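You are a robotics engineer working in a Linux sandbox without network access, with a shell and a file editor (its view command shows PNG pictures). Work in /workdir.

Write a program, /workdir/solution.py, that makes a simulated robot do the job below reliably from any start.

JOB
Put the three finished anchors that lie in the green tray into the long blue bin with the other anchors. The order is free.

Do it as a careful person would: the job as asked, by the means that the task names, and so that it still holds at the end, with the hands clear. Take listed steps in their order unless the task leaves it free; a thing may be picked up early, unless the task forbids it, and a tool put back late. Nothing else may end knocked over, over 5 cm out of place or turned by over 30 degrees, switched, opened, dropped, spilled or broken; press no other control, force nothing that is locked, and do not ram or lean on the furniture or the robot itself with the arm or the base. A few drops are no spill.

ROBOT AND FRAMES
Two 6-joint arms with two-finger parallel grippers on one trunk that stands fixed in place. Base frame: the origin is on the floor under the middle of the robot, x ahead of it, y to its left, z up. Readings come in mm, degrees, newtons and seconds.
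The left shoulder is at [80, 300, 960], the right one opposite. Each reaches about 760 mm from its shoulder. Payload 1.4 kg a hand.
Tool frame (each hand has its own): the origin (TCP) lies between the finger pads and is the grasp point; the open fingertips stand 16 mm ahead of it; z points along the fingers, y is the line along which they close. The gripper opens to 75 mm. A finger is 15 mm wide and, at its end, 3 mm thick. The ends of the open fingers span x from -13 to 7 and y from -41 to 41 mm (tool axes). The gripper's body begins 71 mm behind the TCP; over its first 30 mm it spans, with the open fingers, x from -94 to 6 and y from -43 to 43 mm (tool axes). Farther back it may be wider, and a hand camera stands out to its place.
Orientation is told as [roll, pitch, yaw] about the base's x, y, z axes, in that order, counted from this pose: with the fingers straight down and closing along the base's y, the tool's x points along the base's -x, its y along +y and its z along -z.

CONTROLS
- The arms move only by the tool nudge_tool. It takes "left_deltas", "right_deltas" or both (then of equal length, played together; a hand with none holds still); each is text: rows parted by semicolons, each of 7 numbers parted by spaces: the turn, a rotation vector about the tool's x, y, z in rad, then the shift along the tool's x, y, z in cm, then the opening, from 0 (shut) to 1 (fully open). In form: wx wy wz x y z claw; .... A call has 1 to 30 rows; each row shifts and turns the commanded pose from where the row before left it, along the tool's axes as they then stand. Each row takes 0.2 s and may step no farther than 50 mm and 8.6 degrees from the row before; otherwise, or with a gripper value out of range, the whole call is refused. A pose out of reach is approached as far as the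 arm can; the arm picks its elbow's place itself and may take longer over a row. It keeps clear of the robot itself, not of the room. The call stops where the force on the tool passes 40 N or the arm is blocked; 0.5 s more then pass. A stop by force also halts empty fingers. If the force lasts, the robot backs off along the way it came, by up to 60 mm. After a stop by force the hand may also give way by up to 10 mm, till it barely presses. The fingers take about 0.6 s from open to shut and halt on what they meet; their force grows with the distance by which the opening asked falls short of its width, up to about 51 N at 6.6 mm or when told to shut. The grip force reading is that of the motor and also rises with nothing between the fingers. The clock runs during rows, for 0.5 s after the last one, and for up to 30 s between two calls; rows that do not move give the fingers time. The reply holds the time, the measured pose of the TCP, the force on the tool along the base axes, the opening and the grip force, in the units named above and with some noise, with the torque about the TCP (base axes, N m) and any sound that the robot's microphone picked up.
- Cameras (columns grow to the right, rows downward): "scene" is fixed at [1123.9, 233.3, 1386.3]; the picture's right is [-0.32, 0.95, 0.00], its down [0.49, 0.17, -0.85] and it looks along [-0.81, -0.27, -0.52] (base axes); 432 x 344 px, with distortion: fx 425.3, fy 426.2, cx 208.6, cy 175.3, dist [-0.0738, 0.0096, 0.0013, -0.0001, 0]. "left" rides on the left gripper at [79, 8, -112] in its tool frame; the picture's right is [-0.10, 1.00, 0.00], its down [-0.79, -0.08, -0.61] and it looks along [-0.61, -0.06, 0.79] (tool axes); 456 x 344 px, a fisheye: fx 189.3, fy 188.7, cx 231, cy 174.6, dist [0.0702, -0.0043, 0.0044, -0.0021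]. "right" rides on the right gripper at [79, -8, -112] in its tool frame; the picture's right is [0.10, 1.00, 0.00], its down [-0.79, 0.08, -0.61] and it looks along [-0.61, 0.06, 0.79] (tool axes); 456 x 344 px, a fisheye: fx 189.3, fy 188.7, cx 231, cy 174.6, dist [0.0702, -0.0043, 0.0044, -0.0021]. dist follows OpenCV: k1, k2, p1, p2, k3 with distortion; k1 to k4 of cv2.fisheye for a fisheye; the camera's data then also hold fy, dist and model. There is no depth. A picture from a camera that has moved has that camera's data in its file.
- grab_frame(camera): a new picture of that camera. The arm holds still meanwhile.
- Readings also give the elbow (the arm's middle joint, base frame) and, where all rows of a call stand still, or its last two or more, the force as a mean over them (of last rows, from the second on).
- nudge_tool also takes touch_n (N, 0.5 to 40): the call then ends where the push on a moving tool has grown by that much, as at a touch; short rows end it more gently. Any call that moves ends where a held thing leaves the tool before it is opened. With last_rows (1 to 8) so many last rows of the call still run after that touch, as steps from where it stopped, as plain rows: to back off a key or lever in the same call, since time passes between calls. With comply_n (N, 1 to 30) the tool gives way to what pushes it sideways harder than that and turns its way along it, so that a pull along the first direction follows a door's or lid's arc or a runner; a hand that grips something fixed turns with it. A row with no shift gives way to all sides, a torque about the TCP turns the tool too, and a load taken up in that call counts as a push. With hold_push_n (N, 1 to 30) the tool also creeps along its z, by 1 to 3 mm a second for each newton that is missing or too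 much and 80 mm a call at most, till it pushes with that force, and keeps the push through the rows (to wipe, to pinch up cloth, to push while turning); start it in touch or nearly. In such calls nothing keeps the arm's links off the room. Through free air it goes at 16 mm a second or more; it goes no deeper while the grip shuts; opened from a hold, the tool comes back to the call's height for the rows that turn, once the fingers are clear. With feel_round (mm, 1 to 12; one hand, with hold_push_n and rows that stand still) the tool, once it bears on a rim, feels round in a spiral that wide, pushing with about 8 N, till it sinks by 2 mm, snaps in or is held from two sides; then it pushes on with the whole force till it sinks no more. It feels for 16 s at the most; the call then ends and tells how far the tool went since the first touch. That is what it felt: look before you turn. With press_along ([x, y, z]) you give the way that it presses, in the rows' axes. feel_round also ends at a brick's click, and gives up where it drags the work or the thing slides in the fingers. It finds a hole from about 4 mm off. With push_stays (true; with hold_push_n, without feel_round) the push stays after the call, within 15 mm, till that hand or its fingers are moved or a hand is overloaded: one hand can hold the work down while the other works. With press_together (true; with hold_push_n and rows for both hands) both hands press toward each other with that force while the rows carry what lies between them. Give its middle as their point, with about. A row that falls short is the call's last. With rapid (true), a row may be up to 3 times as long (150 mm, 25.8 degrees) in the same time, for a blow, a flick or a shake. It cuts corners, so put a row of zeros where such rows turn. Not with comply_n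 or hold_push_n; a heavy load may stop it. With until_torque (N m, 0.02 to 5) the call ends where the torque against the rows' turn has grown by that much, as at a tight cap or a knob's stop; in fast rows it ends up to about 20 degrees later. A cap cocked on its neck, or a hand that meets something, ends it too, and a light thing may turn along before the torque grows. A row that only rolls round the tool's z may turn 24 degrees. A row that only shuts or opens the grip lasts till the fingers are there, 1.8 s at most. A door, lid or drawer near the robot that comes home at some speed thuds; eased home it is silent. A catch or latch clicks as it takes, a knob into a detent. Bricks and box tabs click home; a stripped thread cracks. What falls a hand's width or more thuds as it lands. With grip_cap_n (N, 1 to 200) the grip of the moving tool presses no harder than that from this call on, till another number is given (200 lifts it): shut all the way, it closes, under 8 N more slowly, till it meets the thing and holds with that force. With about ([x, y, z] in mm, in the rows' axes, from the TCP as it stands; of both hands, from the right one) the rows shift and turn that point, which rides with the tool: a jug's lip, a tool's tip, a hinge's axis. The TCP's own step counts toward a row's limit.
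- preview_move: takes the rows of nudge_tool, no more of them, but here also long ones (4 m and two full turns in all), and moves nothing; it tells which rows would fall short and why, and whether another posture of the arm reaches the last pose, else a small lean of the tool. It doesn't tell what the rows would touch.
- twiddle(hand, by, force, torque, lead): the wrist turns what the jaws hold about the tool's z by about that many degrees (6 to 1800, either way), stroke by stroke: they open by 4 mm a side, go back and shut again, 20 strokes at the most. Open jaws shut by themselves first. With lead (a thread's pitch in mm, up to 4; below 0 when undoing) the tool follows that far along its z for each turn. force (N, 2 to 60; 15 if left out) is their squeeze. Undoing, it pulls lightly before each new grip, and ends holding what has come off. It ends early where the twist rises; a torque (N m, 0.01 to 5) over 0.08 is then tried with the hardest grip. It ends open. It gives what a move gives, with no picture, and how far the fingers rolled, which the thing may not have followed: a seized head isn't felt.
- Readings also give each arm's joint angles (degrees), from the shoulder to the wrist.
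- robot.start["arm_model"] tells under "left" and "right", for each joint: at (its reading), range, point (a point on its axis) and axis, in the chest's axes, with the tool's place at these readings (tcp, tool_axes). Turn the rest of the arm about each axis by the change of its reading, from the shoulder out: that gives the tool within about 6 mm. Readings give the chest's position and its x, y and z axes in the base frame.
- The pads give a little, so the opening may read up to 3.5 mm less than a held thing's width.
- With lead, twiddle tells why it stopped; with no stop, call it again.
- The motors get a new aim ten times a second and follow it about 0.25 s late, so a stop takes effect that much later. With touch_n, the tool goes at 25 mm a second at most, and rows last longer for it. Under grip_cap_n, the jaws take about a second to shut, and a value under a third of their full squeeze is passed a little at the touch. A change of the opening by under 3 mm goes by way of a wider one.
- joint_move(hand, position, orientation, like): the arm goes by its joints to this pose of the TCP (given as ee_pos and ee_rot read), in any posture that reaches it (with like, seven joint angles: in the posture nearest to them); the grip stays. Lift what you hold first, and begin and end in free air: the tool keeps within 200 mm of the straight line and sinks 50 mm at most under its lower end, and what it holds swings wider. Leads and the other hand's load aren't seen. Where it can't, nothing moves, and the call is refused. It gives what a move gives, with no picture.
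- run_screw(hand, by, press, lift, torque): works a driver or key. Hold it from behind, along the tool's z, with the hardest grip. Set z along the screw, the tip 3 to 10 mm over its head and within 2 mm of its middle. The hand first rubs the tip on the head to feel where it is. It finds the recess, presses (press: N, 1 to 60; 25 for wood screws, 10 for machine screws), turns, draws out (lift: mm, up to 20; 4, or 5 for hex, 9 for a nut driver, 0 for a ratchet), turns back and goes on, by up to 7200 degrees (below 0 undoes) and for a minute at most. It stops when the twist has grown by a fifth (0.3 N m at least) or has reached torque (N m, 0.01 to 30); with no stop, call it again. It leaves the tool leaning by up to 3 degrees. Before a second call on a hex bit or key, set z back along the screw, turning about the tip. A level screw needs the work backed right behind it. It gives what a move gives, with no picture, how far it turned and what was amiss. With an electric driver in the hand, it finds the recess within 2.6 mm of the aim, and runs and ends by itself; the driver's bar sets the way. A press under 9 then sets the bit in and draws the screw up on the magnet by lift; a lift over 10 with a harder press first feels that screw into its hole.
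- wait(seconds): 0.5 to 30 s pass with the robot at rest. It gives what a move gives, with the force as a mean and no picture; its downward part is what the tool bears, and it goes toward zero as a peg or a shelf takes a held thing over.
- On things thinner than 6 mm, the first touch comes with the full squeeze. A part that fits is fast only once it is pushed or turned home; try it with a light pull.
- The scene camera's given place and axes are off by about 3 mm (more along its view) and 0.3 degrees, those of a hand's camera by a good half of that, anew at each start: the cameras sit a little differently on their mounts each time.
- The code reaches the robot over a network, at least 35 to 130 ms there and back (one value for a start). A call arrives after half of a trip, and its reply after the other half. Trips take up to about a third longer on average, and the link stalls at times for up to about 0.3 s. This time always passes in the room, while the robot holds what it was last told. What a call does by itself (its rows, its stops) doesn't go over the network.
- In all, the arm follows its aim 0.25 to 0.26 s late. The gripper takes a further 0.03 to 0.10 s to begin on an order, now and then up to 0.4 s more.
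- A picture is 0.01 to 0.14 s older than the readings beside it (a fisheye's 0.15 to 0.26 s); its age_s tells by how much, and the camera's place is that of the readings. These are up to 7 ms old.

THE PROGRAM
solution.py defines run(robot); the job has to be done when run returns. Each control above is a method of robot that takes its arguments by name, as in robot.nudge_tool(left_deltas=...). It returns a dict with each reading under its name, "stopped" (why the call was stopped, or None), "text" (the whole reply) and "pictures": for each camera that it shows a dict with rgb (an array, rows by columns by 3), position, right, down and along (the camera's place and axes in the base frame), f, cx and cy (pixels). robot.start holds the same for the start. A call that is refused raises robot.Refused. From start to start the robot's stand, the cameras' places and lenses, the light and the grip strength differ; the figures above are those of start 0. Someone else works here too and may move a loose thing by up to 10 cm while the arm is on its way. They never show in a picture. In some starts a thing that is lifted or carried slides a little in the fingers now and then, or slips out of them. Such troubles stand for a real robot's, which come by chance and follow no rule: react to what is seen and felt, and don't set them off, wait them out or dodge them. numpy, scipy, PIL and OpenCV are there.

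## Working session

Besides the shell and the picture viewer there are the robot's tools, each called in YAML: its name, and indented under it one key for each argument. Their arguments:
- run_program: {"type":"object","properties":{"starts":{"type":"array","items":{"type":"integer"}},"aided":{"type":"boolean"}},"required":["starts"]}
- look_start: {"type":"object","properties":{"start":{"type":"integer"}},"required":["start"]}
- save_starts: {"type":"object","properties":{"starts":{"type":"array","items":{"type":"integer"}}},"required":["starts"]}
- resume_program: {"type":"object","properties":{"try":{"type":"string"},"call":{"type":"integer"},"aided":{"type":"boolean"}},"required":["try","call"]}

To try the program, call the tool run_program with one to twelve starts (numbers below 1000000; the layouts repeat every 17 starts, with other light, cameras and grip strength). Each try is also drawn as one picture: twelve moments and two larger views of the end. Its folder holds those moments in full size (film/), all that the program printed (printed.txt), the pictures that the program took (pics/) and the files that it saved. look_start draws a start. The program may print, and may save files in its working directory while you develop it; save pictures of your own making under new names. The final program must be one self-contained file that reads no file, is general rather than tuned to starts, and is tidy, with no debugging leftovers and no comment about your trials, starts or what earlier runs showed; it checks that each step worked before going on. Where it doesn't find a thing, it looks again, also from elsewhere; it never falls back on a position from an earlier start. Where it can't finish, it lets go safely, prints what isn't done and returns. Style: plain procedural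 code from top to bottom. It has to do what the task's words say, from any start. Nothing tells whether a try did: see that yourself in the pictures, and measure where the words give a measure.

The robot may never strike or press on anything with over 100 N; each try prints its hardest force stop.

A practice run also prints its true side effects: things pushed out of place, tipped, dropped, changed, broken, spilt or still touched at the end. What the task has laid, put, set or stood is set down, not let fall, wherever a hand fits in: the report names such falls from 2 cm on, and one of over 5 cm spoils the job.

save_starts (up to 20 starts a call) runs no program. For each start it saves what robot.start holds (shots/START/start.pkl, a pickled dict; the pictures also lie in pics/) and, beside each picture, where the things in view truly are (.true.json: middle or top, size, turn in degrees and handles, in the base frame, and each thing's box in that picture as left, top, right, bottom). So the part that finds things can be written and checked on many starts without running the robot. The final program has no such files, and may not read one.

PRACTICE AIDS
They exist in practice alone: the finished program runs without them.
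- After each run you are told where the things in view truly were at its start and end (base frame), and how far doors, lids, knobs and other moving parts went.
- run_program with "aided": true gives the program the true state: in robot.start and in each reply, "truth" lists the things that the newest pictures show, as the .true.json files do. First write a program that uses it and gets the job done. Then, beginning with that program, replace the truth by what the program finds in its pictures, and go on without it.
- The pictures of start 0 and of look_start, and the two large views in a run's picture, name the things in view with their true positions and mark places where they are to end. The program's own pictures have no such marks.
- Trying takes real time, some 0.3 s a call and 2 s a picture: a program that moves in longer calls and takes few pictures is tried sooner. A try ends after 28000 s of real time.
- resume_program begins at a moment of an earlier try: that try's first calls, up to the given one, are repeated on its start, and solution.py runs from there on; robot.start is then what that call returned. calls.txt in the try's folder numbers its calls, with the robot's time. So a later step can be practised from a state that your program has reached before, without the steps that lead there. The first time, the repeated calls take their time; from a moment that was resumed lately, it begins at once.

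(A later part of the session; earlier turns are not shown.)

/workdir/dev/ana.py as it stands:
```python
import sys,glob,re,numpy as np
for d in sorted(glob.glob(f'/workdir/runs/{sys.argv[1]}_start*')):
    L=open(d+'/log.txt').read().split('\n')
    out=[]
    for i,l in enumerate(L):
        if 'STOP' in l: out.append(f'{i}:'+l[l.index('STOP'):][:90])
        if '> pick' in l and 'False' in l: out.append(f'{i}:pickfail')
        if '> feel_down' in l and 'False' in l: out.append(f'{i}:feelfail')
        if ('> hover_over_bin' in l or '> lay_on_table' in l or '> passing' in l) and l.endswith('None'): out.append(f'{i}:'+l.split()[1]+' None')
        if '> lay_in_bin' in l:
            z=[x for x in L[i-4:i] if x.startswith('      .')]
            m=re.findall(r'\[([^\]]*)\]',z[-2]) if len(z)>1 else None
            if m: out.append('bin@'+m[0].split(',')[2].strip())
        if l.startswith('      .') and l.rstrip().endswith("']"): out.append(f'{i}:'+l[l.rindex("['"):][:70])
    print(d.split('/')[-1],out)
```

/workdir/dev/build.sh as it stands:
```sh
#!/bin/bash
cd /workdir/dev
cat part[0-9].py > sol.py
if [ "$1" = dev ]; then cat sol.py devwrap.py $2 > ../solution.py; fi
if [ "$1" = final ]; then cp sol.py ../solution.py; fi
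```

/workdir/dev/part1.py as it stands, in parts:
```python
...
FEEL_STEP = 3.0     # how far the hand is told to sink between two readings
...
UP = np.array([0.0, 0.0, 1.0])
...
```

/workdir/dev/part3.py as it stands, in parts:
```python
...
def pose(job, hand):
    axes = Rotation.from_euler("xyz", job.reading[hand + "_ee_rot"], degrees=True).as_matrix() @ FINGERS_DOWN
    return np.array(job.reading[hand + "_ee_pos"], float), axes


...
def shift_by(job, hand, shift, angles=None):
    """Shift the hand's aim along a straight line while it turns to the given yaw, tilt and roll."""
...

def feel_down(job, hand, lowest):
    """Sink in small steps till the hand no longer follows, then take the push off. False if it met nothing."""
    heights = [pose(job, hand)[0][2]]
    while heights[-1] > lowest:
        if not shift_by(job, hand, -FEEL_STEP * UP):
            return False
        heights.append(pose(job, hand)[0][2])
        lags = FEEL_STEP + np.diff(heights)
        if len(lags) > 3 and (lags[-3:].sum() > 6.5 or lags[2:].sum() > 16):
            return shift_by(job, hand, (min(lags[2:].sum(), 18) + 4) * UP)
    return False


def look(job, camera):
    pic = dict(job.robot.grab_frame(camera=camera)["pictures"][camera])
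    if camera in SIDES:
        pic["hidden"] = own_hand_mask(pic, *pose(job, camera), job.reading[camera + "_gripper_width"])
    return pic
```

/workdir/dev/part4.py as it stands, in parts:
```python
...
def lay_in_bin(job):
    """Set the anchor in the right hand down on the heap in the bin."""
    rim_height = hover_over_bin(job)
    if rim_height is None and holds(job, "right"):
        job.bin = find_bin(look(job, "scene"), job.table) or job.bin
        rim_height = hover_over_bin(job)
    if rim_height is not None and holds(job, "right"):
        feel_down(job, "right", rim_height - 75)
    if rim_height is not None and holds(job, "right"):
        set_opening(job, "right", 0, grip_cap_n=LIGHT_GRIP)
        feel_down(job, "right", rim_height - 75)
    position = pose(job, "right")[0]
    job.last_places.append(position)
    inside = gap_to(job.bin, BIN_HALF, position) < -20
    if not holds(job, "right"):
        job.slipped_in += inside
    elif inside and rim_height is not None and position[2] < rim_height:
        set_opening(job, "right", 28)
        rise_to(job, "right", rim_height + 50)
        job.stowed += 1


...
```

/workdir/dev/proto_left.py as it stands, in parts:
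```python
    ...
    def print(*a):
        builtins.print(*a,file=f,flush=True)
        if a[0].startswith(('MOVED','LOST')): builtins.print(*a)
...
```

run_program:
  starts: [0,5,8]
  aided: true

```text
start 0: the program ran to its end; ended at 339 s after 333 calls; force stops 0; side effects: none; picture: runs/011_start0/film.png
truly, at the start (base frame, mm): finished anchor middle [477.0, 232.0, 763.0], turned -134.0 degrees; finished anchor middle [517.0, 191.0, 763.0], turned 45.0 degrees; finished anchor middle [554.0, 143.0, 763.0], turned 98.0 degrees; finished anchor middle [479.0, -193.0, 791.0], turned 95.0 degrees; finished anchor middle [518.0, -210.0, 793.0], turned 6.0 degrees; finished anchor middle [433.0, -151.0, 781.0], turned 136.0 degrees; finished anchor middle [553.0, -263.0, 798.0], turned -146.0 degrees; finished anchor middle [528.0, -192.0, 806.0], turned -134.0 degrees; finished anchor middle [452.0, -138.0, 791.0], turned 1.0 degrees; finished anchor middle [563.0, -234.0, 809.0], turned 52.0 degrees; blue fabric bin middle [539.0, -191.0, 806.0], turned -135.0 degrees; finished anchor middle [564.0, -231.0, 788.0], turned -133.0 degrees; green checking tray middle [516.0, 191.0, 758.0], turned -135.0 degrees; finished anchor middle [514.0, -144.0, 806.0], turned 52.0 degrees; finished anchor middle [606.0, -288.0, 786.0], turned 115.0 degrees; finished anchor middle [489.0, -106.0, 805.0], turned 72.0 degrees
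truly, at the end (base frame, mm): finished anchor middle [483.0, -171.0, 796.0], turned -67.0 degrees; finished anchor middle [555.0, -209.0, 819.0], turned -145.0 degrees; finished anchor middle [533.0, -173.0, 808.0], turned -134.0 degrees; finished anchor middle [479.0, -193.0, 790.0], turned 96.0 degrees; finished anchor middle [553.0, -266.0, 797.0], turned -144.0 degrees; finished anchor middle [516.0, -208.0, 792.0], turned 3.0 degrees; finished anchor middle [433.0, -151.0, 781.0], turned 133.0 degrees; finished anchor middle [523.0, -192.0, 805.0], turned -143.0 degrees; finished anchor middle [563.0, -236.0, 807.0], turned 52.0 degrees; finished anchor middle [450.0, -139.0, 790.0], turned 1.0 degrees; finished anchor middle [565.0, -232.0, 788.0], turned -133.0 degrees; blue fabric bin middle [539.0, -191.0, 806.0], turned -135.0 degrees; finished anchor middle [607.0, -288.0, 786.0], turned 115.0 degrees; finished anchor middle [570.0, -215.0, 792.0], turned 93.0 degrees; green checking tray middle [516.0, 191.0, 758.0], turned -135.0 degrees; finished anchor middle [598.0, -237.0, 794.0], turned 121.0 degrees
Done: 3 anchors set down in the bin, 0 slipped into it.

start 5: the program ran to its end; ended at 350 s after 334 calls; force stops 0; side effects: finished anchor was let fall 3 cm into its place; picture: runs/011_start5/film.png
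truly, at the start (base frame, mm): finished anchor middle [513.0, 197.0, 763.0], turned -134.0 degrees; finished anchor middle [552.0, 156.0, 763.0], turned 45.0 degrees; finished anchor middle [590.0, 108.0, 763.0], turned 98.0 degrees; finished anchor middle [469.0, -186.0, 781.0], turned 136.0 degrees; finished anchor middle [515.0, -228.0, 791.0], turned 95.0 degrees; finished anchor middle [512.0, -230.0, 773.0], turned -120.0 degrees; finished anchor middle [487.0, -174.0, 791.0], turned 1.0 degrees; finished anchor middle [529.0, -201.0, 798.0], turned 166.0 degrees; finished anchor middle [553.0, -245.0, 793.0], turned 6.0 degrees; finished anchor middle [490.0, -184.0, 763.0], turned -131.0 degrees; finished anchor middle [563.0, -228.0, 806.0], turned -134.0 degrees; finished anchor middle [500.0, -157.0, 784.0], turned 60.0 degrees; finished anchor middle [563.0, -236.0, 784.0], turned -164.0 degrees; finished anchor middle [549.0, -179.0, 806.0], turned 52.0 degrees; finished anchor middle [489.0, -139.0, 777.0], turned -48.0 degrees; blue fabric bin middle [574.0, -226.0, 806.0], turned -135.0 degrees
truly, at the end (base frame, mm): finished anchor middle [522.0, -194.0, 803.0], turned -91.0 degrees; finished anchor middle [600.0, -227.0, 808.0], turned 54.0 degrees; finished anchor middle [591.0, -247.0, 811.0], turned 1.0 degrees; finished anchor middle [515.0, -229.0, 790.0], turned 101.0 degrees; finished anchor middle [469.0, -186.0, 781.0], turned 130.0 degrees; finished anchor middle [512.0, -230.0, 773.0], turned -120.0 degrees; finished anchor middle [486.0, -174.0, 790.0], turned 1.0 degrees; finished anchor middle [552.0, -244.0, 793.0], turned 1.0 degrees; finished anchor middle [588.0, -301.0, 797.0], turned -144.0 degrees; finished anchor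 middle [532.0, -200.0, 791.0], turned 165.0 degrees; finished anchor middle [558.0, -225.0, 804.0], turned -157.0 degrees; finished anchor middle [491.0, -184.0, 763.0], turned -132.0 degrees; finished anchor middle [585.0, -293.0, 763.0], turned -123.0 degrees; finished anchor middle [563.0, -236.0, 782.0], turned -169.0 degrees; finished anchor middle [599.0, -271.0, 806.0], turned 50.0 degrees; finished anchor middle [613.0, -302.0, 789.0], turned 0.0 degrees
Done: 3 anchors set down in the bin, 0 slipped into it.

start 8: the program ran to its end; ended at 338 s after 330 calls; force stops 0; side effects: none; picture: runs/011_start8/film.png
truly, at the start (base frame, mm): finished anchor middle [513.0, 197.0, 763.0], turned -134.0 degrees; finished anchor middle [552.0, 156.0, 763.0], turned 45.0 degrees; finished anchor middle [590.0, 108.0, 763.0], turned 98.0 degrees; finished anchor middle [515.0, -228.0, 791.0], turned 95.0 degrees; finished anchor middle [469.0, -186.0, 781.0], turned 136.0 degrees; finished anchor middle [487.0, -174.0, 791.0], turned 1.0 degrees; finished anchor middle [529.0, -201.0, 798.0], turned 166.0 degrees; finished anchor middle [553.0, -245.0, 793.0], turned 6.0 degrees; finished anchor middle [563.0, -228.0, 806.0], turned -134.0 degrees; finished anchor middle [589.0, -299.0, 798.0], turned -146.0 degrees; blue fabric bin middle [574.0, -226.0, 806.0], turned -135.0 degrees; finished anchor middle [525.0, -141.0, 805.0], turned 72.0 degrees; finished anchor middle [599.0, -269.0, 809.0], turned 52.0 degrees; finished anchor middle [599.0, -266.0, 788.0], turned -133.0 degrees; finished anchor middle [612.0, -301.0, 789.0], turned -1.0 degrees; green checking tray middle [552.0, 156.0, 758.0], turned -135.0 degrees
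truly, at the end (base frame, mm): finished anchor middle [516.0, -209.0, 797.0], turned -162.0 degrees; finished anchor middle [516.0, -183.0, 813.0], turned 94.0 degrees; finished anchor middle [519.0, -201.0, 812.0], turned 79.0 degrees; finished anchor middle [515.0, -229.0, 790.0], turned 105.0 degrees; finished anchor middle [468.0, -186.0, 781.0], turned 132.0 degrees; finished anchor middle [485.0, -174.0, 789.0], turned 1.0 degrees; finished anchor middle [551.0, -243.0, 794.0], turned -2.0 degrees; finished anchor middle [589.0, -300.0, 797.0], turned -145.0 degrees; finished anchor middle [528.0, -201.0, 794.0], turned 172.0 degrees; finished anchor middle [557.0, -223.0, 806.0], turned -140.0 degrees; finished anchor middle [563.0, -235.0, 783.0], turned -168.0 degrees; finished anchor middle [599.0, -270.0, 808.0], turned 53.0 degrees; finished anchor middle [613.0, -301.0, 789.0], turned -3.0 degrees; blue fabric bin middle [575.0, -226.0, 806.0], turned -135.0 degrees; finished anchor middle [600.0, -267.0, 788.0], turned -134.0 degrees; finished anchor middle [606.0, -250.0, 792.0], turned 93.0 degrees
Done: 3 anchors set down in the bin, 0 slipped into it.
```

```bash
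cd /workdir/dev && python ana.py 011 | cut -c1-200; grep -h FALL ../runs/011_start*/log.txt | awk '{print $NF}' | xargs; cat > feel.py <<'EOF'
import sys,glob,re,numpy as np
np.set_printoptions(suppress=True,precision=1,linewidth=220)
def parse(l):
    m=re.findall(r'\[([^\]]*)\]',l); p=[float(x) for x in m[0].split(',')]; a=[float(x) for x in m[3].split()]
    return p,float(re.search(r'T (\S+)',l)[1]),a,float(re.search(r'q \S+ (\S+)',l)[1])
for d in sorted(glob.glob(f'/workdir/runs/{sys.argv[1]}')):
    cur=None
    for l in open(d+'/log.txt'):
        if l.startswith('== feel_down'): cur=[]
        elif l.startswith('  > feel_down'):
            z=[c[0][2] for c in cur[:-1]]; T=[c[1] for c in cur[:-1]]
            print(l.split()[2][0],'e%d'%cur[0][3],'z%.0f'%z[-1],'T',' '.join('%.1f'%t for t in T[-9:]),'| after %.1f dz %.1f'%(cur[-1][1],cur[-1][0][2]-z[-1])); cur=None
        elif cur is not None and l.startswith('      .'): cur.append(parse(l))
EOF
python feel.py '011_start[05]'
```

```text
011_start0 ['bin@899.0', 'bin@829.0', 'bin@828.9']
011_start5 ['bin@900.8', 'bin@818.7', 'bin@842.6']
011_start8 ['bin@899.8', 'bin@900.1', 'bin@837.6']
13.0 11.0 1.0 13.0 2.0 28.0 25.0 9.0 17.0
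l e84 z770 T 0.8 0.0 0.9 1.0 0.4 0.4 2.1 1.0 2.3 | after 1.5 dz 1.0
l e87 z772 T 1.3 0.5 0.7 0.6 -0.1 0.1 1.1 1.0 1.7 | after 0.1 dz 1.1
r e73 z768 T 0.4 0.7 0.8 0.4 0.3 0.6 0.6 1.1 1.2 | after 0.1 dz 0.7
r e65 z824 T 1.3 2.6 2.8 2.3 2.1 1.8 2.5 3.0 2.5 | after -1.0 dz 3.0
r e70 z824 T -0.4 0.3 2.7 2.5 | after -0.7 dz 0.4
l e41 z772 T 0.7 1.1 0.0 1.3 0.9 1.1 2.0 3.0 4.1 | after -0.7 dz 1.0
l e87 z770 T 0.7 -0.2 0.4 0.4 0.1 -0.1 0.6 0.4 1.5 | after 0.2 dz 0.9
r e68 z769 T 0.6 0.8 0.7 0.9 -0.3 1.3 1.5 2.3 1.9 | after 0.2 dz 0.5
r e55 z828 T 1.4 1.1 0.4 0.3 0.9 0.6 2.6 3.0 3.5 | after -0.9 dz 0.8
r e61 z827 T 1.1 1.8 1.5 2.7 | after 0.6 dz 0.9
l e66 z772 T 0.6 0.3 0.6 0.9 0.7 0.6 1.0 1.2 1.9 | after 0.2 dz 0.8
l e84 z770 T 0.1 -0.3 -0.5 0.3 -0.6 0.2 0.5 1.6 1.9 | after 0.7 dz 1.0
r e68 z769 T 0.4 -0.1 1.4 1.1 0.2 1.0 1.9 2.7 3.0 | after 1.9 dz 0.9
r e56 z828 T -0.1 0.5 -0.7 0.0 0.6 1.0 1.2 1.9 2.7 | after -1.3 dz 3.6
r e62 z828 T 0.7 0.1 1.5 1.8 3.1 | after -0.8 dz 0.7
l e72 z769 T 0.8 0.5 0.7 0.8 1.0 0.2 0.6 1.3 1.6 | after 0.2 dz 0.4
l e85 z768 T 0.1 0.4 0.5 0.8 0.0 0.1 1.2 1.4 1.7 | after 0.7 dz 0.4
r e71 z769 T 0.3 1.0 1.0 0.6 0.7 0.8 1.8 2.0 2.5 | after 1.3 dz 0.7
r e54 z823 T 1.8 1.7 1.3 2.3 2.2 2.1 2.4 2.0 2.2 | after -0.3 dz 4.9
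r e60 z823 T -0.7 -0.4 1.1 2.7 3.0 3.0 | after 0.0 dz 0.7
l e56 z764 T 1.1 0.1 -0.4 0.6 1.4 0.6 0.8 1.8 2.0 | after 0.7 dz 0.2
l e106 z760 T 0.5 0.3 0.4 0.6 0.4 0.6 1.2 1.9 2.2 | after -0.1 dz 0.5
r e68 z769 T 0.8 0.8 0.5 0.9 0.6 1.2 1.8 2.1 2.1 | after 0.3 dz 0.7
r e38 z826 T 0.9 0.7 0.7 -0.1 2.0 1.2 2.4 2.9 3.6 | after -1.9 dz 3.5
r e44 z818 T 2.2 2.5 2.8 2.7 1.1 2.2 3.5 4.0 4.8 | after -0.6 dz 1.0
l e42 z769 T 0.8 0.7 0.5 0.5 -0.6 -0.4 0.8 1.7 1.9 | after -0.1 dz 0.4
l e82 z767 T 0.5 0.4 0.2 0.3 0.5 0.7 1.1 1.8 2.1 | after 0.2 dz 0.4
r e71 z769 T 0.8 0.9 0.2 0.7 0.6 0.9 0.9 2.0 2.8 | after 0.3 dz 0.7
r e38 z844 T 1.0 0.7 0.4 0.4 1.2 0.7 3.1 | after -2.1 dz 2.0
r e40 z837 T 1.4 -0.1 1.8 1.6 0.5 -0.9 2.2 2.0 | after -2.1 dz 5.4
```

```bash
cd /workdir/dev && python - <<'EOF'
s=open('part3.py').read()
i=s.index("def feel_down("); j=s.index("def look(")
s=s[:i]+'''def feel_down(job, hand, lowest, ease=True):
    """Sink in small steps till the hand no longer follows, then ease the push off. False if it met nothing."""
    heights = [pose(job, hand)[0][2]]
    while heights[-1] > lowest:
        if not shift_by(job, hand, -FEEL_STEP * UP):
            return False
        heights.append(pose(job, hand)[0][2])
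        lags = FEEL_STEP + np.diff(heights)
        if len(lags) > 3 and (lags[-3:].sum() > 6.5 or lags[2:].sum() > 16):
            return not ease or shift_by(job, hand, (min(lags[2:].sum(), 18) + 4) * UP)
    return False


'''+s[j:]
open('part3.py','w').write(s)
s=open('part4.py').read()
s=s.replace('''        feel_down(job, "right", rim_height - 75)
    if rim_height''','''        feel_down(job, "right", rim_height - 75, ease=False)
    if rim_height''').replace('''        feel_down(job, "right", rim_height - 75)
''','''        feel_down(job, "right", rim_height - 75, ease=False)
''')
open('part4.py','w').write(s)
EOF
./build.sh dev
```

```text
(no output)
```

run_program:
  starts: [18,19,20,21,22,23,24,25]

```text
start 18: the program ran to its end; ended at 303 s after 316 calls; force stops 0; side effects: none; picture: runs/012_start18/film.png
truly, at the start (base frame, mm): finished anchor middle [442.0, 197.0, 763.0], turned -134.0 degrees; finished anchor middle [481.0, 156.0, 763.0], turned 45.0 degrees; finished anchor middle [519.0, 108.0, 763.0], turned 98.0 degrees; finished anchor middle [444.0, -228.0, 791.0], turned 95.0 degrees; finished anchor middle [482.0, -245.0, 793.0], turned 6.0 degrees; finished anchor middle [493.0, -228.0, 806.0], turned -134.0 degrees; finished anchor middle [458.0, -201.0, 798.0], turned 166.0 degrees; finished anchor middle [398.0, -186.0, 781.0], turned 136.0 degrees; finished anchor middle [518.0, -299.0, 798.0], turned -146.0 degrees; finished anchor middle [492.0, -236.0, 784.0], turned -164.0 degrees; finished anchor middle [417.0, -174.0, 791.0], turned 1.0 degrees; finished anchor middle [528.0, -269.0, 809.0], turned 52.0 degrees; blue fabric bin middle [503.0, -226.0, 806.0], turned -135.0 degrees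; finished anchor middle [478.0, -179.0, 806.0], turned 52.0 degrees; finished anchor middle [528.0, -266.0, 788.0], turned -133.0 degrees; finished anchor middle [535.0, -250.0, 792.0], turned 92.0 degrees
truly, at the end (base frame, mm): finished anchor middle [511.0, -232.0, 807.0], turned -159.0 degrees; finished anchor middle [499.0, -251.0, 814.0], turned -120.0 degrees; finished anchor middle [448.0, -205.0, 794.0], turned 45.0 degrees; finished anchor middle [445.0, -227.0, 790.0], turned 100.0 degrees; finished anchor middle [517.0, -301.0, 795.0], turned -140.0 degrees; finished anchor middle [481.0, -243.0, 793.0], turned -6.0 degrees; finished anchor middle [398.0, -185.0, 781.0], turned 133.0 degrees; finished anchor middle [524.0, -274.0, 798.0], turned 48.0 degrees; finished anchor middle [491.0, -228.0, 801.0], turned 19.0 degrees; finished anchor middle [543.0, -301.0, 789.0], turned -1.0 degrees; finished anchor middle [462.0, -198.0, 790.0], turned 166.0 degrees; finished anchor middle [415.0, -173.0, 790.0], turned 1.0 degrees; finished anchor middle [530.0, -266.0, 788.0], turned -138.0 degrees; blue fabric bin middle [504.0, -226.0, 806.0], turned -135.0 degrees; finished anchor middle [533.0, -251.0, 790.0], turned 95.0 degrees; finished anchor middle [572.0, -323.0, 786.0], turned 116.0 degrees
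Done: 3 anchors set down in the bin, 0 slipped into it.

start 19: the program ran to its end; ended at 310 s after 305 calls; force stops 0; side effects: finished anchor was let fall 2 cm into its place; picture: runs/012_start19/film.png
truly, at the start (base frame, mm): finished anchor middle [513.0, 197.0, 763.0], turned -134.0 degrees; finished anchor middle [552.0, 156.0, 763.0], turned 45.0 degrees; finished anchor middle [590.0, 108.0, 763.0], turned 98.0 degrees; finished anchor middle [515.0, -228.0, 791.0], turned 95.0 degrees; finished anchor middle [469.0, -186.0, 781.0], turned 136.0 degrees; finished anchor middle [563.0, -228.0, 806.0], turned -134.0 degrees; finished anchor middle [589.0, -299.0, 798.0], turned -146.0 degrees; blue fabric bin middle [574.0, -226.0, 806.0], turned -135.0 degrees; finished anchor middle [525.0, -141.0, 805.0], turned 72.0 degrees; finished anchor middle [599.0, -269.0, 809.0], turned 52.0 degrees; finished anchor middle [599.0, -266.0, 788.0], turned -133.0 degrees; green checking tray middle [552.0, 156.0, 758.0], turned -135.0 degrees; finished anchor middle [631.0, -229.0, 802.0], turned -118.0 degrees; finished anchor middle [622.0, -234.0, 790.0], turned -110.0 degrees; steel sleeve middle [621.0, -155.0, 757.0], turned 33.0 degrees; steel sleeve middle [648.0, -156.0, 757.0], turned 41.0 degrees
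truly, at the end (base frame, mm): finished anchor middle [530.0, -190.0, 819.0], turned 42.0 degrees; finished anchor middle [513.0, -196.0, 806.0], turned 55.0 degrees; finished anchor middle [515.0, -228.0, 790.0], turned 99.0 degrees; finished anchor middle [469.0, -186.0, 781.0], turned 135.0 degrees; finished anchor middle [589.0, -299.0, 798.0], turned -146.0 degrees; finished anchor middle [567.0, -229.0, 807.0], turned -136.0 degrees; finished anchor middle [599.0, -270.0, 808.0], turned 54.0 degrees; blue fabric bin middle [575.0, -226.0, 806.0], turned -135.0 degrees; finished anchor middle [600.0, -266.0, 788.0], turned -134.0 degrees; finished anchor middle [606.0, -250.0, 792.0], turned 93.0 degrees; finished anchor middle [633.0, -272.0, 794.0], turned 120.0 degrees; finished anchor middle [532.0, -133.0, 806.0], turned -125.0 degrees; finished anchor middle [631.0, -230.0, 801.0], turned -117.0 degrees; green checking tray middle [552.0, 155.0, 758.0], turned -135.0 degrees; finished anchor middle [674.0, -285.0, 786.0], turned -31.0 degrees; red box lid middle [717.0, -454.0, 819.0], turned -138.0 degrees
Done: 3 anchors set down in the bin, 0 slipped into it.

start 20: the program ran to its end; ended at 359 s after 341 calls; force stops 0; side effects: none; picture: runs/012_start20/film.png
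truly, at the start (base frame, mm): finished anchor middle [477.0, 232.0, 763.0], turned -134.0 degrees; finished anchor middle [517.0, 191.0, 763.0], turned 45.0 degrees; finished anchor middle [554.0, 143.0, 763.0], turned 98.0 degrees; finished anchor middle [479.0, -193.0, 791.0], turned 95.0 degrees; finished anchor middle [433.0, -151.0, 781.0], turned 136.0 degrees; finished anchor middle [553.0, -263.0, 798.0], turned -146.0 degrees; finished anchor middle [494.0, -166.0, 798.0], turned 166.0 degrees; finished anchor middle [528.0, -192.0, 806.0], turned -134.0 degrees; finished anchor middle [452.0, -138.0, 791.0], turned 1.0 degrees; finished anchor middle [563.0, -234.0, 809.0], turned 52.0 degrees; blue fabric bin middle [539.0, -191.0, 806.0], turned -135.0 degrees; finished anchor middle [564.0, -231.0, 788.0], turned -133.0 degrees; finished anchor middle [577.0, -265.0, 789.0], turned -1.0 degrees; green checking tray middle [516.0, 191.0, 758.0], turned -135.0 degrees; finished anchor middle [514.0, -144.0, 806.0], turned 52.0 degrees; finished anchor middle [489.0, -106.0, 805.0], turned 72.0 degrees
truly, at the end (base frame, mm): finished anchor middle [488.0, -161.0, 801.0], turned -82.0 degrees; finished anchor middle [558.0, -207.0, 813.0], turned 92.0 degrees; finished anchor middle [574.0, -193.0, 800.0], turned 20.0 degrees; finished anchor middle [480.0, -193.0, 791.0], turned 103.0 degrees; finished anchor middle [552.0, -268.0, 795.0], turned -136.0 degrees; finished anchor middle [516.0, -208.0, 793.0], turned -2.0 degrees; finished anchor middle [434.0, -151.0, 781.0], turned 110.0 degrees; finished anchor middle [559.0, -241.0, 799.0], turned 22.0 degrees; finished anchor middle [526.0, -198.0, 801.0], turned -166.0 degrees; finished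 anchor middle [579.0, -267.0, 789.0], turned 0.0 degrees; finished anchor middle [451.0, -139.0, 790.0], turned 1.0 degrees; finished anchor middle [567.0, -234.0, 788.0], turned -136.0 degrees; finished anchor middle [566.0, -219.0, 789.0], turned 101.0 degrees; blue fabric bin middle [540.0, -191.0, 806.0], turned -135.0 degrees; green checking tray middle [516.0, 191.0, 758.0], turned -135.0 degrees; finished anchor middle [608.0, -288.0, 786.0], turned 117.0 degrees
Done: 3 anchors set down in the bin, 0 slipped into it.

start 21: the program ran to its end; ended at 317 s after 328 calls; force stops 0; side effects: none; picture: runs/012_start21/film.png
truly, at the start (base frame, mm): finished anchor middle [442.0, 197.0, 763.0], turned -134.0 degrees; finished anchor middle [481.0, 156.0, 763.0], turned 45.0 degrees; finished anchor middle [519.0, 108.0, 763.0], turned 98.0 degrees; finished anchor middle [444.0, -228.0, 791.0], turned 95.0 degrees; finished anchor middle [482.0, -245.0, 793.0], turned 6.0 degrees; finished anchor middle [441.0, -230.0, 773.0], turned -120.0 degrees; finished anchor middle [493.0, -228.0, 806.0], turned -134.0 degrees; finished anchor middle [458.0, -201.0, 798.0], turned 166.0 degrees; finished anchor middle [398.0, -186.0, 781.0], turned 136.0 degrees; finished anchor middle [518.0, -299.0, 798.0], turned -146.0 degrees; finished anchor middle [492.0, -236.0, 784.0], turned -164.0 degrees; finished anchor middle [528.0, -269.0, 809.0], turned 52.0 degrees; finished anchor middle [417.0, -174.0, 791.0], turned 1.0 degrees; blue fabric bin middle [503.0, -226.0, 806.0], turned -135.0 degrees; finished anchor middle [478.0, -179.0, 806.0], turned 52.0 degrees; finished anchor middle [528.0, -266.0, 788.0], turned -133.0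 degrees
truly, at the end (base frame, mm): finished anchor middle [511.0, -233.0, 805.0], turned -154.0 degrees; finished anchor middle [518.0, -250.0, 819.0], turned -128.0 degrees; finished anchor middle [454.0, -192.0, 802.0], turned 101.0 degrees; finished anchor middle [444.0, -229.0, 791.0], turned 100.0 degrees; finished anchor middle [510.0, -298.0, 791.0], turned -180.0 degrees; finished anchor middle [442.0, -230.0, 773.0], turned -120.0 degrees; finished anchor middle [480.0, -243.0, 793.0], turned 0.0 degrees; finished anchor middle [399.0, -187.0, 781.0], turned 105.0 degrees; finished anchor middle [525.0, -274.0, 799.0], turned 35.0 degrees; finished anchor middle [489.0, -228.0, 801.0], turned -179.0 degrees; finished anchor middle [544.0, -305.0, 789.0], turned -2.0 degrees; finished anchor middle [416.0, -174.0, 790.0], turned 0.0 degrees; finished anchor middle [462.0, -198.0, 789.0], turned 157.0 degrees; finished anchor middle [530.0, -267.0, 788.0], turned -133.0 degrees; blue fabric bin middle [504.0, -226.0, 806.0], turned -135.0 degrees; finished anchor middle [421.0, -184.0, 763.0], turned -132.0 degrees
Done: 3 anchors set down in the bin, 0 slipped into it.

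start 22: the program ran to its end; ended at 423 s after 409 calls; force stops 0; side effects: none; picture: runs/012_start22/film.png
truly, at the start (base frame, mm): finished anchor middle [513.0, 197.0, 763.0], turned -134.0 degrees; finished anchor middle [552.0, 156.0, 763.0], turned 45.0 degrees; finished anchor middle [590.0, 108.0, 763.0], turned 98.0 degrees; finished anchor middle [469.0, -186.0, 781.0], turned 136.0 degrees; finished anchor middle [515.0, -228.0, 791.0], turned 95.0 degrees; finished anchor middle [512.0, -230.0, 773.0], turned -120.0 degrees; finished anchor middle [487.0, -174.0, 791.0], turned 1.0 degrees; finished anchor middle [529.0, -201.0, 798.0], turned 166.0 degrees; finished anchor middle [553.0, -245.0, 793.0], turned 6.0 degrees; finished anchor middle [490.0, -184.0, 763.0], turned -131.0 degrees; finished anchor middle [563.0, -228.0, 806.0], turned -134.0 degrees; finished anchor middle [500.0, -157.0, 784.0], turned 60.0 degrees; finished anchor middle [563.0, -236.0, 784.0], turned -164.0 degrees; finished anchor middle [549.0, -179.0, 806.0], turned 52.0 degrees; blue fabric bin middle [574.0, -226.0, 806.0], turned -135.0 degrees; finished anchor middle [589.0, -299.0, 798.0], turned -146.0 degrees
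truly, at the end (base frame, mm): finished anchor middle [534.0, -208.0, 798.0], turned 109.0 degrees; finished anchor middle [523.0, -195.0, 799.0], turned -39.0 degrees; finished anchor middle [541.0, -207.0, 812.0], turned 116.0 degrees; finished anchor middle [515.0, -230.0, 790.0], turned 123.0 degrees; finished anchor middle [468.0, -185.0, 783.0], turned 156.0 degrees; finished anchor middle [480.0, -176.0, 782.0], turned -3.0 degrees; finished anchor middle [588.0, -301.0, 797.0], turned -144.0 degrees; finished anchor middle [554.0, -243.0, 792.0], turned -1.0 degrees; finished anchor middle [563.0, -225.0, 802.0], turned 96.0 degrees; finished anchor middle [492.0, -184.0, 763.0], turned -132.0 degrees; finished anchor middle [533.0, -197.0, 788.0], turned 168.0 degrees; finished anchor middle [599.0, -271.0, 807.0], turned 56.0 degrees; finished anchor middle [564.0, -237.0, 781.0], turned -172.0 degrees; finished anchor middle [613.0, -301.0, 789.0], turned -2.0 degrees; finished anchor middle [499.0, -158.0, 783.0], turned 50.0 degrees; blue fabric bin middle [575.0, -226.0, 806.0], turned -135.0 degrees
Done: 3 anchors set down in the bin, 0 slipped into it.

start 23: the program ran to its end; ended at 346 s after 328 calls; force stops 0; side effects: none; picture: runs/012_start23/film.png
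truly, at the start (base frame, mm): finished anchor middle [477.0, 232.0, 763.0], turned -134.0 degrees; finished anchor middle [517.0, 191.0, 763.0], turned 45.0 degrees; finished anchor middle [554.0, 143.0, 763.0], turned 98.0 degrees; finished anchor middle [479.0, -193.0, 791.0], turned 95.0 degrees; finished anchor middle [477.0, -195.0, 773.0], turned -120.0 degrees; finished anchor middle [518.0, -210.0, 793.0], turned 6.0 degrees; finished anchor middle [433.0, -151.0, 781.0], turned 136.0 degrees; finished anchor middle [494.0, -166.0, 798.0], turned 166.0 degrees; finished anchor middle [553.0, -263.0, 798.0], turned -146.0 degrees; finished anchor middle [528.0, -192.0, 806.0], turned -134.0 degrees; finished anchor middle [452.0, -138.0, 791.0], turned 1.0 degrees; finished anchor middle [528.0, -200.0, 784.0], turned -164.0 degrees; finished anchor middle [549.0, -257.0, 763.0], turned -123.0 degrees; finished anchor middle [563.0, -234.0, 809.0], turned 52.0 degrees; finished anchor middle [455.0, -149.0, 763.0], turned -131.0 degrees; blue fabric bin middle [539.0, -191.0, 806.0], turned -135.0 degrees
truly, at the end (base frame, mm): finished anchor middle [483.0, -183.0, 799.0], turned -41.0 degrees; finished anchor middle [562.0, -216.0, 815.0], turned -155.0 degrees; finished anchor middle [544.0, -181.0, 805.0], turned -127.0 degrees; finished anchor middle [479.0, -193.0, 790.0], turned 101.0 degrees; finished anchor middle [433.0, -151.0, 781.0], turned 134.0 degrees; finished anchor middle [553.0, -266.0, 796.0], turned -144.0 degrees; finished anchor middle [516.0, -209.0, 793.0], turned 2.0 degrees; finished anchor middle [519.0, -198.0, 804.0], turned -148.0 degrees; finished anchor middle [450.0, -138.0, 789.0], turned 2.0 degrees; finished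 anchor middle [496.0, -165.0, 795.0], turned 173.0 degrees; finished anchor middle [456.0, -149.0, 763.0], turned -132.0 degrees; finished anchor middle [557.0, -239.0, 798.0], turned 56.0 degrees; finished anchor middle [528.0, -202.0, 781.0], turned -168.0 degrees; finished anchor middle [578.0, -266.0, 789.0], turned -2.0 degrees; finished anchor middle [565.0, -232.0, 788.0], turned -133.0 degrees; green checking tray middle [516.0, 191.0, 758.0], turned -135.0 degrees
Done: 3 anchors set down in the bin, 0 slipped into it.

start 24: the program ran to its end; ended at 331 s after 330 calls; force stops 0; side effects: none; picture: runs/012_start24/film.png
truly, at the start (base frame, mm): finished anchor middle [442.0, 197.0, 763.0], turned -134.0 degrees; finished anchor middle [481.0, 156.0, 763.0], turned 45.0 degrees; finished anchor middle [519.0, 108.0, 763.0], turned 98.0 degrees; finished anchor middle [444.0, -228.0, 791.0], turned 95.0 degrees; finished anchor middle [482.0, -245.0, 793.0], turned 6.0 degrees; finished anchor middle [441.0, -230.0, 773.0], turned -120.0 degrees; finished anchor middle [493.0, -228.0, 806.0], turned -134.0 degrees; finished anchor middle [458.0, -201.0, 798.0], turned 166.0 degrees; finished anchor middle [398.0, -186.0, 781.0], turned 136.0 degrees; finished anchor middle [518.0, -299.0, 798.0], turned -146.0 degrees; finished anchor middle [492.0, -236.0, 784.0], turned -164.0 degrees; finished anchor middle [528.0, -269.0, 809.0], turned 52.0 degrees; finished anchor middle [417.0, -174.0, 791.0], turned 1.0 degrees; blue fabric bin middle [503.0, -226.0, 806.0], turned -135.0 degrees; finished anchor middle [478.0, -179.0, 806.0], turned 52.0 degrees; finished anchor middle [528.0, -266.0, 788.0], turned -133.0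 degrees
truly, at the end (base frame, mm): finished anchor middle [454.0, -201.0, 801.0], turned 99.0 degrees; finished anchor middle [505.0, -238.0, 805.0], turned -141.0 degrees; finished anchor middle [511.0, -217.0, 800.0], turned -88.0 degrees; finished anchor middle [445.0, -228.0, 790.0], turned 96.0 degrees; finished anchor middle [517.0, -302.0, 796.0], turned -142.0 degrees; finished anchor middle [481.0, -236.0, 805.0], turned 26.0 degrees; finished anchor middle [482.0, -244.0, 792.0], turned -1.0 degrees; finished anchor middle [398.0, -185.0, 781.0], turned 151.0 degrees; finished anchor middle [521.0, -274.0, 798.0], turned 55.0 degrees; finished anchor middle [543.0, -301.0, 789.0], turned -2.0 degrees; finished anchor middle [413.0, -174.0, 789.0], turned 2.0 degrees; finished anchor middle [460.0, -197.0, 788.0], turned 172.0 degrees; finished anchor middle [530.0, -268.0, 788.0], turned -136.0 degrees; blue fabric bin middle [504.0, -226.0, 806.0], turned -135.0 degrees; finished anchor middle [420.0, -184.0, 763.0], turned -133.0 degrees; finished anchor middle [536.0, -253.0, 792.0], turned 95.0 degrees
Done: 3 anchors set down in the bin, 0 slipped into it.

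start 25: the program ran to its end; ended at 316 s after 309 calls; force stops 0; side effects: none; picture: runs/012_start25/film.png
truly, at the start (base frame, mm): finished anchor middle [513.0, 197.0, 763.0], turned -134.0 degrees; finished anchor middle [552.0, 156.0, 763.0], turned 45.0 degrees; finished anchor middle [590.0, 108.0, 763.0], turned 98.0 degrees; finished anchor middle [515.0, -228.0, 791.0], turned 95.0 degrees; finished anchor middle [469.0, -186.0, 781.0], turned 136.0 degrees; finished anchor middle [487.0, -174.0, 791.0], turned 1.0 degrees; finished anchor middle [529.0, -201.0, 798.0], turned 166.0 degrees; finished anchor middle [553.0, -245.0, 793.0], turned 6.0 degrees; finished anchor middle [563.0, -228.0, 806.0], turned -134.0 degrees; finished anchor middle [589.0, -299.0, 798.0], turned -146.0 degrees; blue fabric bin middle [574.0, -226.0, 806.0], turned -135.0 degrees; finished anchor middle [525.0, -141.0, 805.0], turned 72.0 degrees; finished anchor middle [599.0, -269.0, 809.0], turned 52.0 degrees; finished anchor middle [599.0, -266.0, 788.0], turned -133.0 degrees; finished anchor middle [612.0, -301.0, 789.0], turned -1.0 degrees; green checking tray middle [552.0, 156.0, 758.0], turned -135.0 degrees
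truly, at the end (base frame, mm): finished anchor middle [540.0, -198.0, 810.0], turned -54.0 degrees; finished anchor middle [512.0, -186.0, 820.0], turned -107.0 degrees; finished anchor middle [520.0, -184.0, 803.0], turned 69.0 degrees; finished anchor middle [515.0, -228.0, 790.0], turned 93.0 degrees; finished anchor middle [484.0, -173.0, 789.0], turned 5.0 degrees; finished anchor middle [553.0, -244.0, 792.0], turned 3.0 degrees; finished anchor middle [589.0, -300.0, 797.0], turned -146.0 degrees; finished anchor middle [568.0, -230.0, 807.0], turned -129.0 degrees; finished anchor middle [599.0, -270.0, 808.0], turned 53.0 degrees; finished anchor middle [613.0, -301.0, 789.0], turned -2.0 degrees; blue fabric bin middle [575.0, -226.0, 806.0], turned -135.0 degrees; finished anchor middle [600.0, -266.0, 788.0], turned -134.0 degrees; finished anchor middle [606.0, -250.0, 792.0], turned 93.0 degrees; finished anchor middle [642.0, -323.0, 786.0], turned 116.0 degrees; finished anchor middle [633.0, -272.0, 794.0], turned 121.0 degrees; finished anchor middle [533.0, -133.0, 805.0], turned -120.0 degrees
Done: 3 anchors set down in the bin, 0 slipped into it.
```

```bash
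cd /workdir/dev && python ana.py 012 | cut -c1-300
```

```text
012_start18 ['bin@899.2', 'bin@900.4', 'bin@899.2']
012_start19 ['bin@829.2', 'bin@836.3', 'bin@847.2']
012_start20 ['bin@809.4', 'bin@819.1', 'bin@810.8']
012_start21 ['bin@902.2', 'bin@903.2', 'bin@901.3']
012_start22 ['bin@900.3', 'bin@820.0', '394:pickfail', '445:pickfail', 'bin@824.9']
012_start23 ['bin@897.4', 'bin@808.6', 'bin@897.2']
012_start24 ['bin@822.3', 'bin@811.7', 'bin@902.2']
012_start25 ['bin@825.3', 'bin@835.0', 'bin@843.5']
```

```bash
cd /workdir/runs && f=012_start20/log.txt; n=$(grep -n 'hover_over_bin' $f | head -1 | cut -d: -f1); sed -n "$((n+6)),$((n+32))p" $f | cut -c7-120 | sed 's/\[[^]]*\] F/F/'; echo; sed -n '360,394p' 012_start22/log.txt | grep -v 'pic [0-9]' | cut -c3-125 | sed 's/\[[^]]*\] F/F/'; sed -n '405,445p' 012_start22/log.txt | grep -v '^      \.' | tail -5 | cut -c1-120
```

```text
. r 98.6 [502.7, -154.5, 853.7] F [3.9, 2.3, 0.6] w 12.8 T 0.68 q 47.4 65.4 aim [ 502. -155.  8
. r 99.5 [502.5, -154.1, 850.9] F [2.4, 0.2, 1.1] w 12.8 T 0.70 q 47.4 66.1 aim [ 502. -155.  8
. r 100.3 [503.3, -154.0, 850.9] F [0.9, 1.7, 0.3] w 12.8 T 0.24 q 47.4 66.1 aim [ 502. -155. 
. r 101.1 [503.8, -153.9, 848.3] F [1.4, 0.2, 0.9] w 12.8 T 0.53 q 47.5 66.6 aim [ 502. -155. 
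. r 101.9 [504.3, -153.9, 846.6] F [3.5, 0.6, 0.7] w 12.8 T 0.69 q 47.4 67.1 aim [ 502. -155. 
. r 102.7 [504.0, -154.1, 844.5] F [0.3, 0.4, 0.8] w 12.8 T 0.37 q 47.5 67.4 aim [ 502. -155. 
. r 103.5 [504.4, -154.3, 841.7] F [4.8, 0.8, 1.1] w 12.8 T 1.00 q 47.6 67.8 aim [ 502. -155. 
. r 104.4 [504.8, -154.3, 839.7] F [-0.2, 1.2, 0.5] w 12.8 T 0.16 q 47.7 68.2 aim [ 502. -155.
. r 105.2 [504.0, -155.3, 837.0] F [-6.0, -1.1, 1.1] w 12.8 T -0.20 q 47.8 68.7 aim [ 502. -15
. r 106.0 [504.1, -155.5, 836.9] F [1.2, 1.0, 2.1] w 12.8 T 1.03 q 47.7 68.7 aim [ 502. -155. 
. r 106.8 [504.3, -155.5, 836.2] F [2.1, 1.3, 4.1] w 12.8 T 2.04 q 47.8 68.9 aim [ 502. -155. 
. r 107.6 [504.1, -155.4, 834.1] F [0.7, 1.3, 3.9] w 12.8 T 1.81 q 47.8 69.3 aim [ 502. -155. 
. r 108.5 [504.0, -155.2, 833.6] F [-1.2, 0.3, 4.8] w 12.8 T 1.90 q 47.8 69.4 aim [ 502. -155.
el_down  right 785.0 -> True
. r 109.8 [504.2, -155.5, 830.9] F [-2.8, -0.9, 3.4] w 13.7 T 1.11 q 48.0 69.7 aim [ 502. -155
l_down  right 785.0
. r 110.6 [504.2, -155.0, 830.7] F [2.5, 0.2, 5.8] w 13.7 T 2.85 q 48.0 69.8 aim [ 502. -155. 
. r 111.4 [504.2, -155.2, 830.0] F [3.1, 1.0, 6.1] w 13.7 T 3.15 q 48.0 70.0 aim [ 502. -155. 
. r 112.2 [504.4, -156.4, 828.6] F [-3.2, -0.9, 6.7] w 13.7 T 2.47 q 48.0 70.2 aim [ 502. -155
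. r 113.6 [504.5, -155.9, 825.9] F [2.4, 0.9, 6.9] w 13.7 T 3.30 q 48.0 70.9 aim [ 502. -155. 
. r 114.4 [504.5, -155.8, 825.2] F [0.0, 0.5, 6.9] w 13.7 T 3.01 q 48.0 71.0 aim [ 502. -155. 
. r 115.2 [506.3, -154.5, 822.6] F [2.8, 0.0, 3.7] w 13.9 T 1.91 q 48.0 71.7 aim [ 502. -155. 
. r 116.0 [508.6, -153.0, 819.9] F [-7.2, -1.4, 5.5] w 13.7 T 1.46 q 48.5 71.5 aim [ 502. -155
. r 116.8 [508.6, -153.4, 819.3] F [-7.9, -1.2, 7.5] w 13.7 T 2.29 q 48.6 71.5 aim [ 502. -155
. r 117.7 [508.4, -153.2, 819.0] F [0.7, 1.4, 7.5] w 13.7 T 3.50 q 48.6 71.5 aim [ 502. -155. 
. r 118.5 [507.8, -152.4, 818.5] F [-2.6, -0.9, 9.3] w 13.7 T 3.73 q 48.6 71.5 aim [ 502. -155
el_down  right 785.0 -> True

    . r 240.8 [538.7, -192.0, 823.9] F [1.8, 0.8, 4.5] w 13.8 T 2.37 q 54.0 60.3 aim [ 535. -192.  807.
 feel_down  right 781.3
    . r 242.0 [538.6, -191.6, 821.8] F [-1.0, 0.1, 3.9] w 13.9 T 1.68 q 54.2 60.6 aim [ 535. -192.  804
    . r 242.8 [538.6, -191.6, 821.5] F [0.6, 0.9, 6.1] w 13.9 T 3.00 q 54.2 60.6 aim [ 535. -192.  801.
    . r 243.6 [538.2, -191.1, 820.9] F [-2.3, 0.0, 6.9] w 13.9 T 2.99 q 54.2 60.7 aim [ 535. -192.  798
    . r 244.3 [538.1, -191.4, 820.0] F [3.0, 1.6, 8.0] w 13.9 T 4.20 q 54.1 61.1 aim [ 535. -192.  795.
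> feel_down  right 781.3 -> True
    . r 245.3 [541.8, -188.1, 820.0] F [0.5, 1.2, 5.3] w 27.7 T 2.54 q 54.1 61.1 aim [ 535. -192.  795.
    . r 246.8 [537.5, -188.2, 908.4] F [-0.9, 0.1, -1.3] w 27.8 T -0.64 q 54.8 39.6 aim [ 535. -192.  90
> lay_in_bin  -> None
    . r 247.6 [538.6, -188.4, 914.7] F [-7.0, -1.7, -1.3] w 27.8 T -0.91 q 55.3 37.4 aim [ 535. -192.  
    . r 250.8 [313.7, -410.6, 941.2] F [6.5, -1.5, 2.3] w 27.8 T 0.74 q 6.1 106.4 aim [ 310. -410.  940.
 survey 
> fit_rim pic box[ 576.3 -227.9  857.6] yaw -46 lean 0.0 [40 40 0.1] -> box[ 576.2 -228.9  857.6] yaw -45 lean 0.0
> find_bars pic -> [<[622.4 101.5 759.6] y20 l78 s0.96>]
> survey  -> [<[622.4 101.5 759.6] y20 l78 s0.96>]
> grasp_posture  left <[622.4 101.5 759.6] y20 l78 s0.96> -> [[20.2 40 0] 30.0]
> grasp_posture  right <[622.4 101.5 759.6] y20 l78 s0.96> -> [[0.2 40 30] 102.0]
> grasp_posture  left <[409.6  -0.7 748.6] y0 l0 s0.00> -> [[0 10 0] 0.0]
> grasp_posture  right <[409.6  -0.7 748.6] y0 l0 s0.00> -> [[0 10 0] 0.0]
> passing_place  -> <[409.6  -0.7 748.6] y0 l0 s0.00>
 pick  left <[622.4 101.5 759.6] y20 l78 s0.96>
> grasp_posture  left <[622.4 101.5 759.6] y20 l78 s0.96> -> [[20.2 40 0] 30.0]
    . l 264.7 [621.1, 102.5, 914.2] F [-6.2, 3.5, 0.1] w 43.9 T -0.21 q 65.3 23.7 aim [622. 101. 910.] 
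    . l 265.8 [629.1, 99.1, 867.5] F [-2.1, 1.5, 1.7] w 43.9 T 0.75 q 60.7 44.4 aim [622. 101. 849.]  
> find_bars pic -> [<[609.8  99.7 768.2] y22 l65 s0.90>]
> grasp_posture  left <[609.8  99.7 768.2] y22 l65 s0.90> -> [[22.0 30 0] 20.0]
    . l 267.8 [600.5, 101.6, 808.8] F [-5.2, 0.7, 1.1] w 43.9 T -0.14 q 77.2 20.2 aim [610. 100. 819.]  
    . l 268.7 [603.1, 101.0, 796.8] F [0.6, -0.7, -0.6] w 43.9 T -0.27 q 80.8 15.8 aim [610. 100. 799.] 
> find_bars pic -> [<[562.3 102.  765. ] y24 l48 s0.56>]
  > offset_from_hand  left <[604.6  99.3 767.9] y21 l60 s0.86> -> [6.1 0.9]
== feel_down  left 724.4
  > feel_down  left 724.4 -> True
    pic 30 left
  > find_bars pic -> [<[614.3 102.2 762.7] y18 l49 s0.95>]
```

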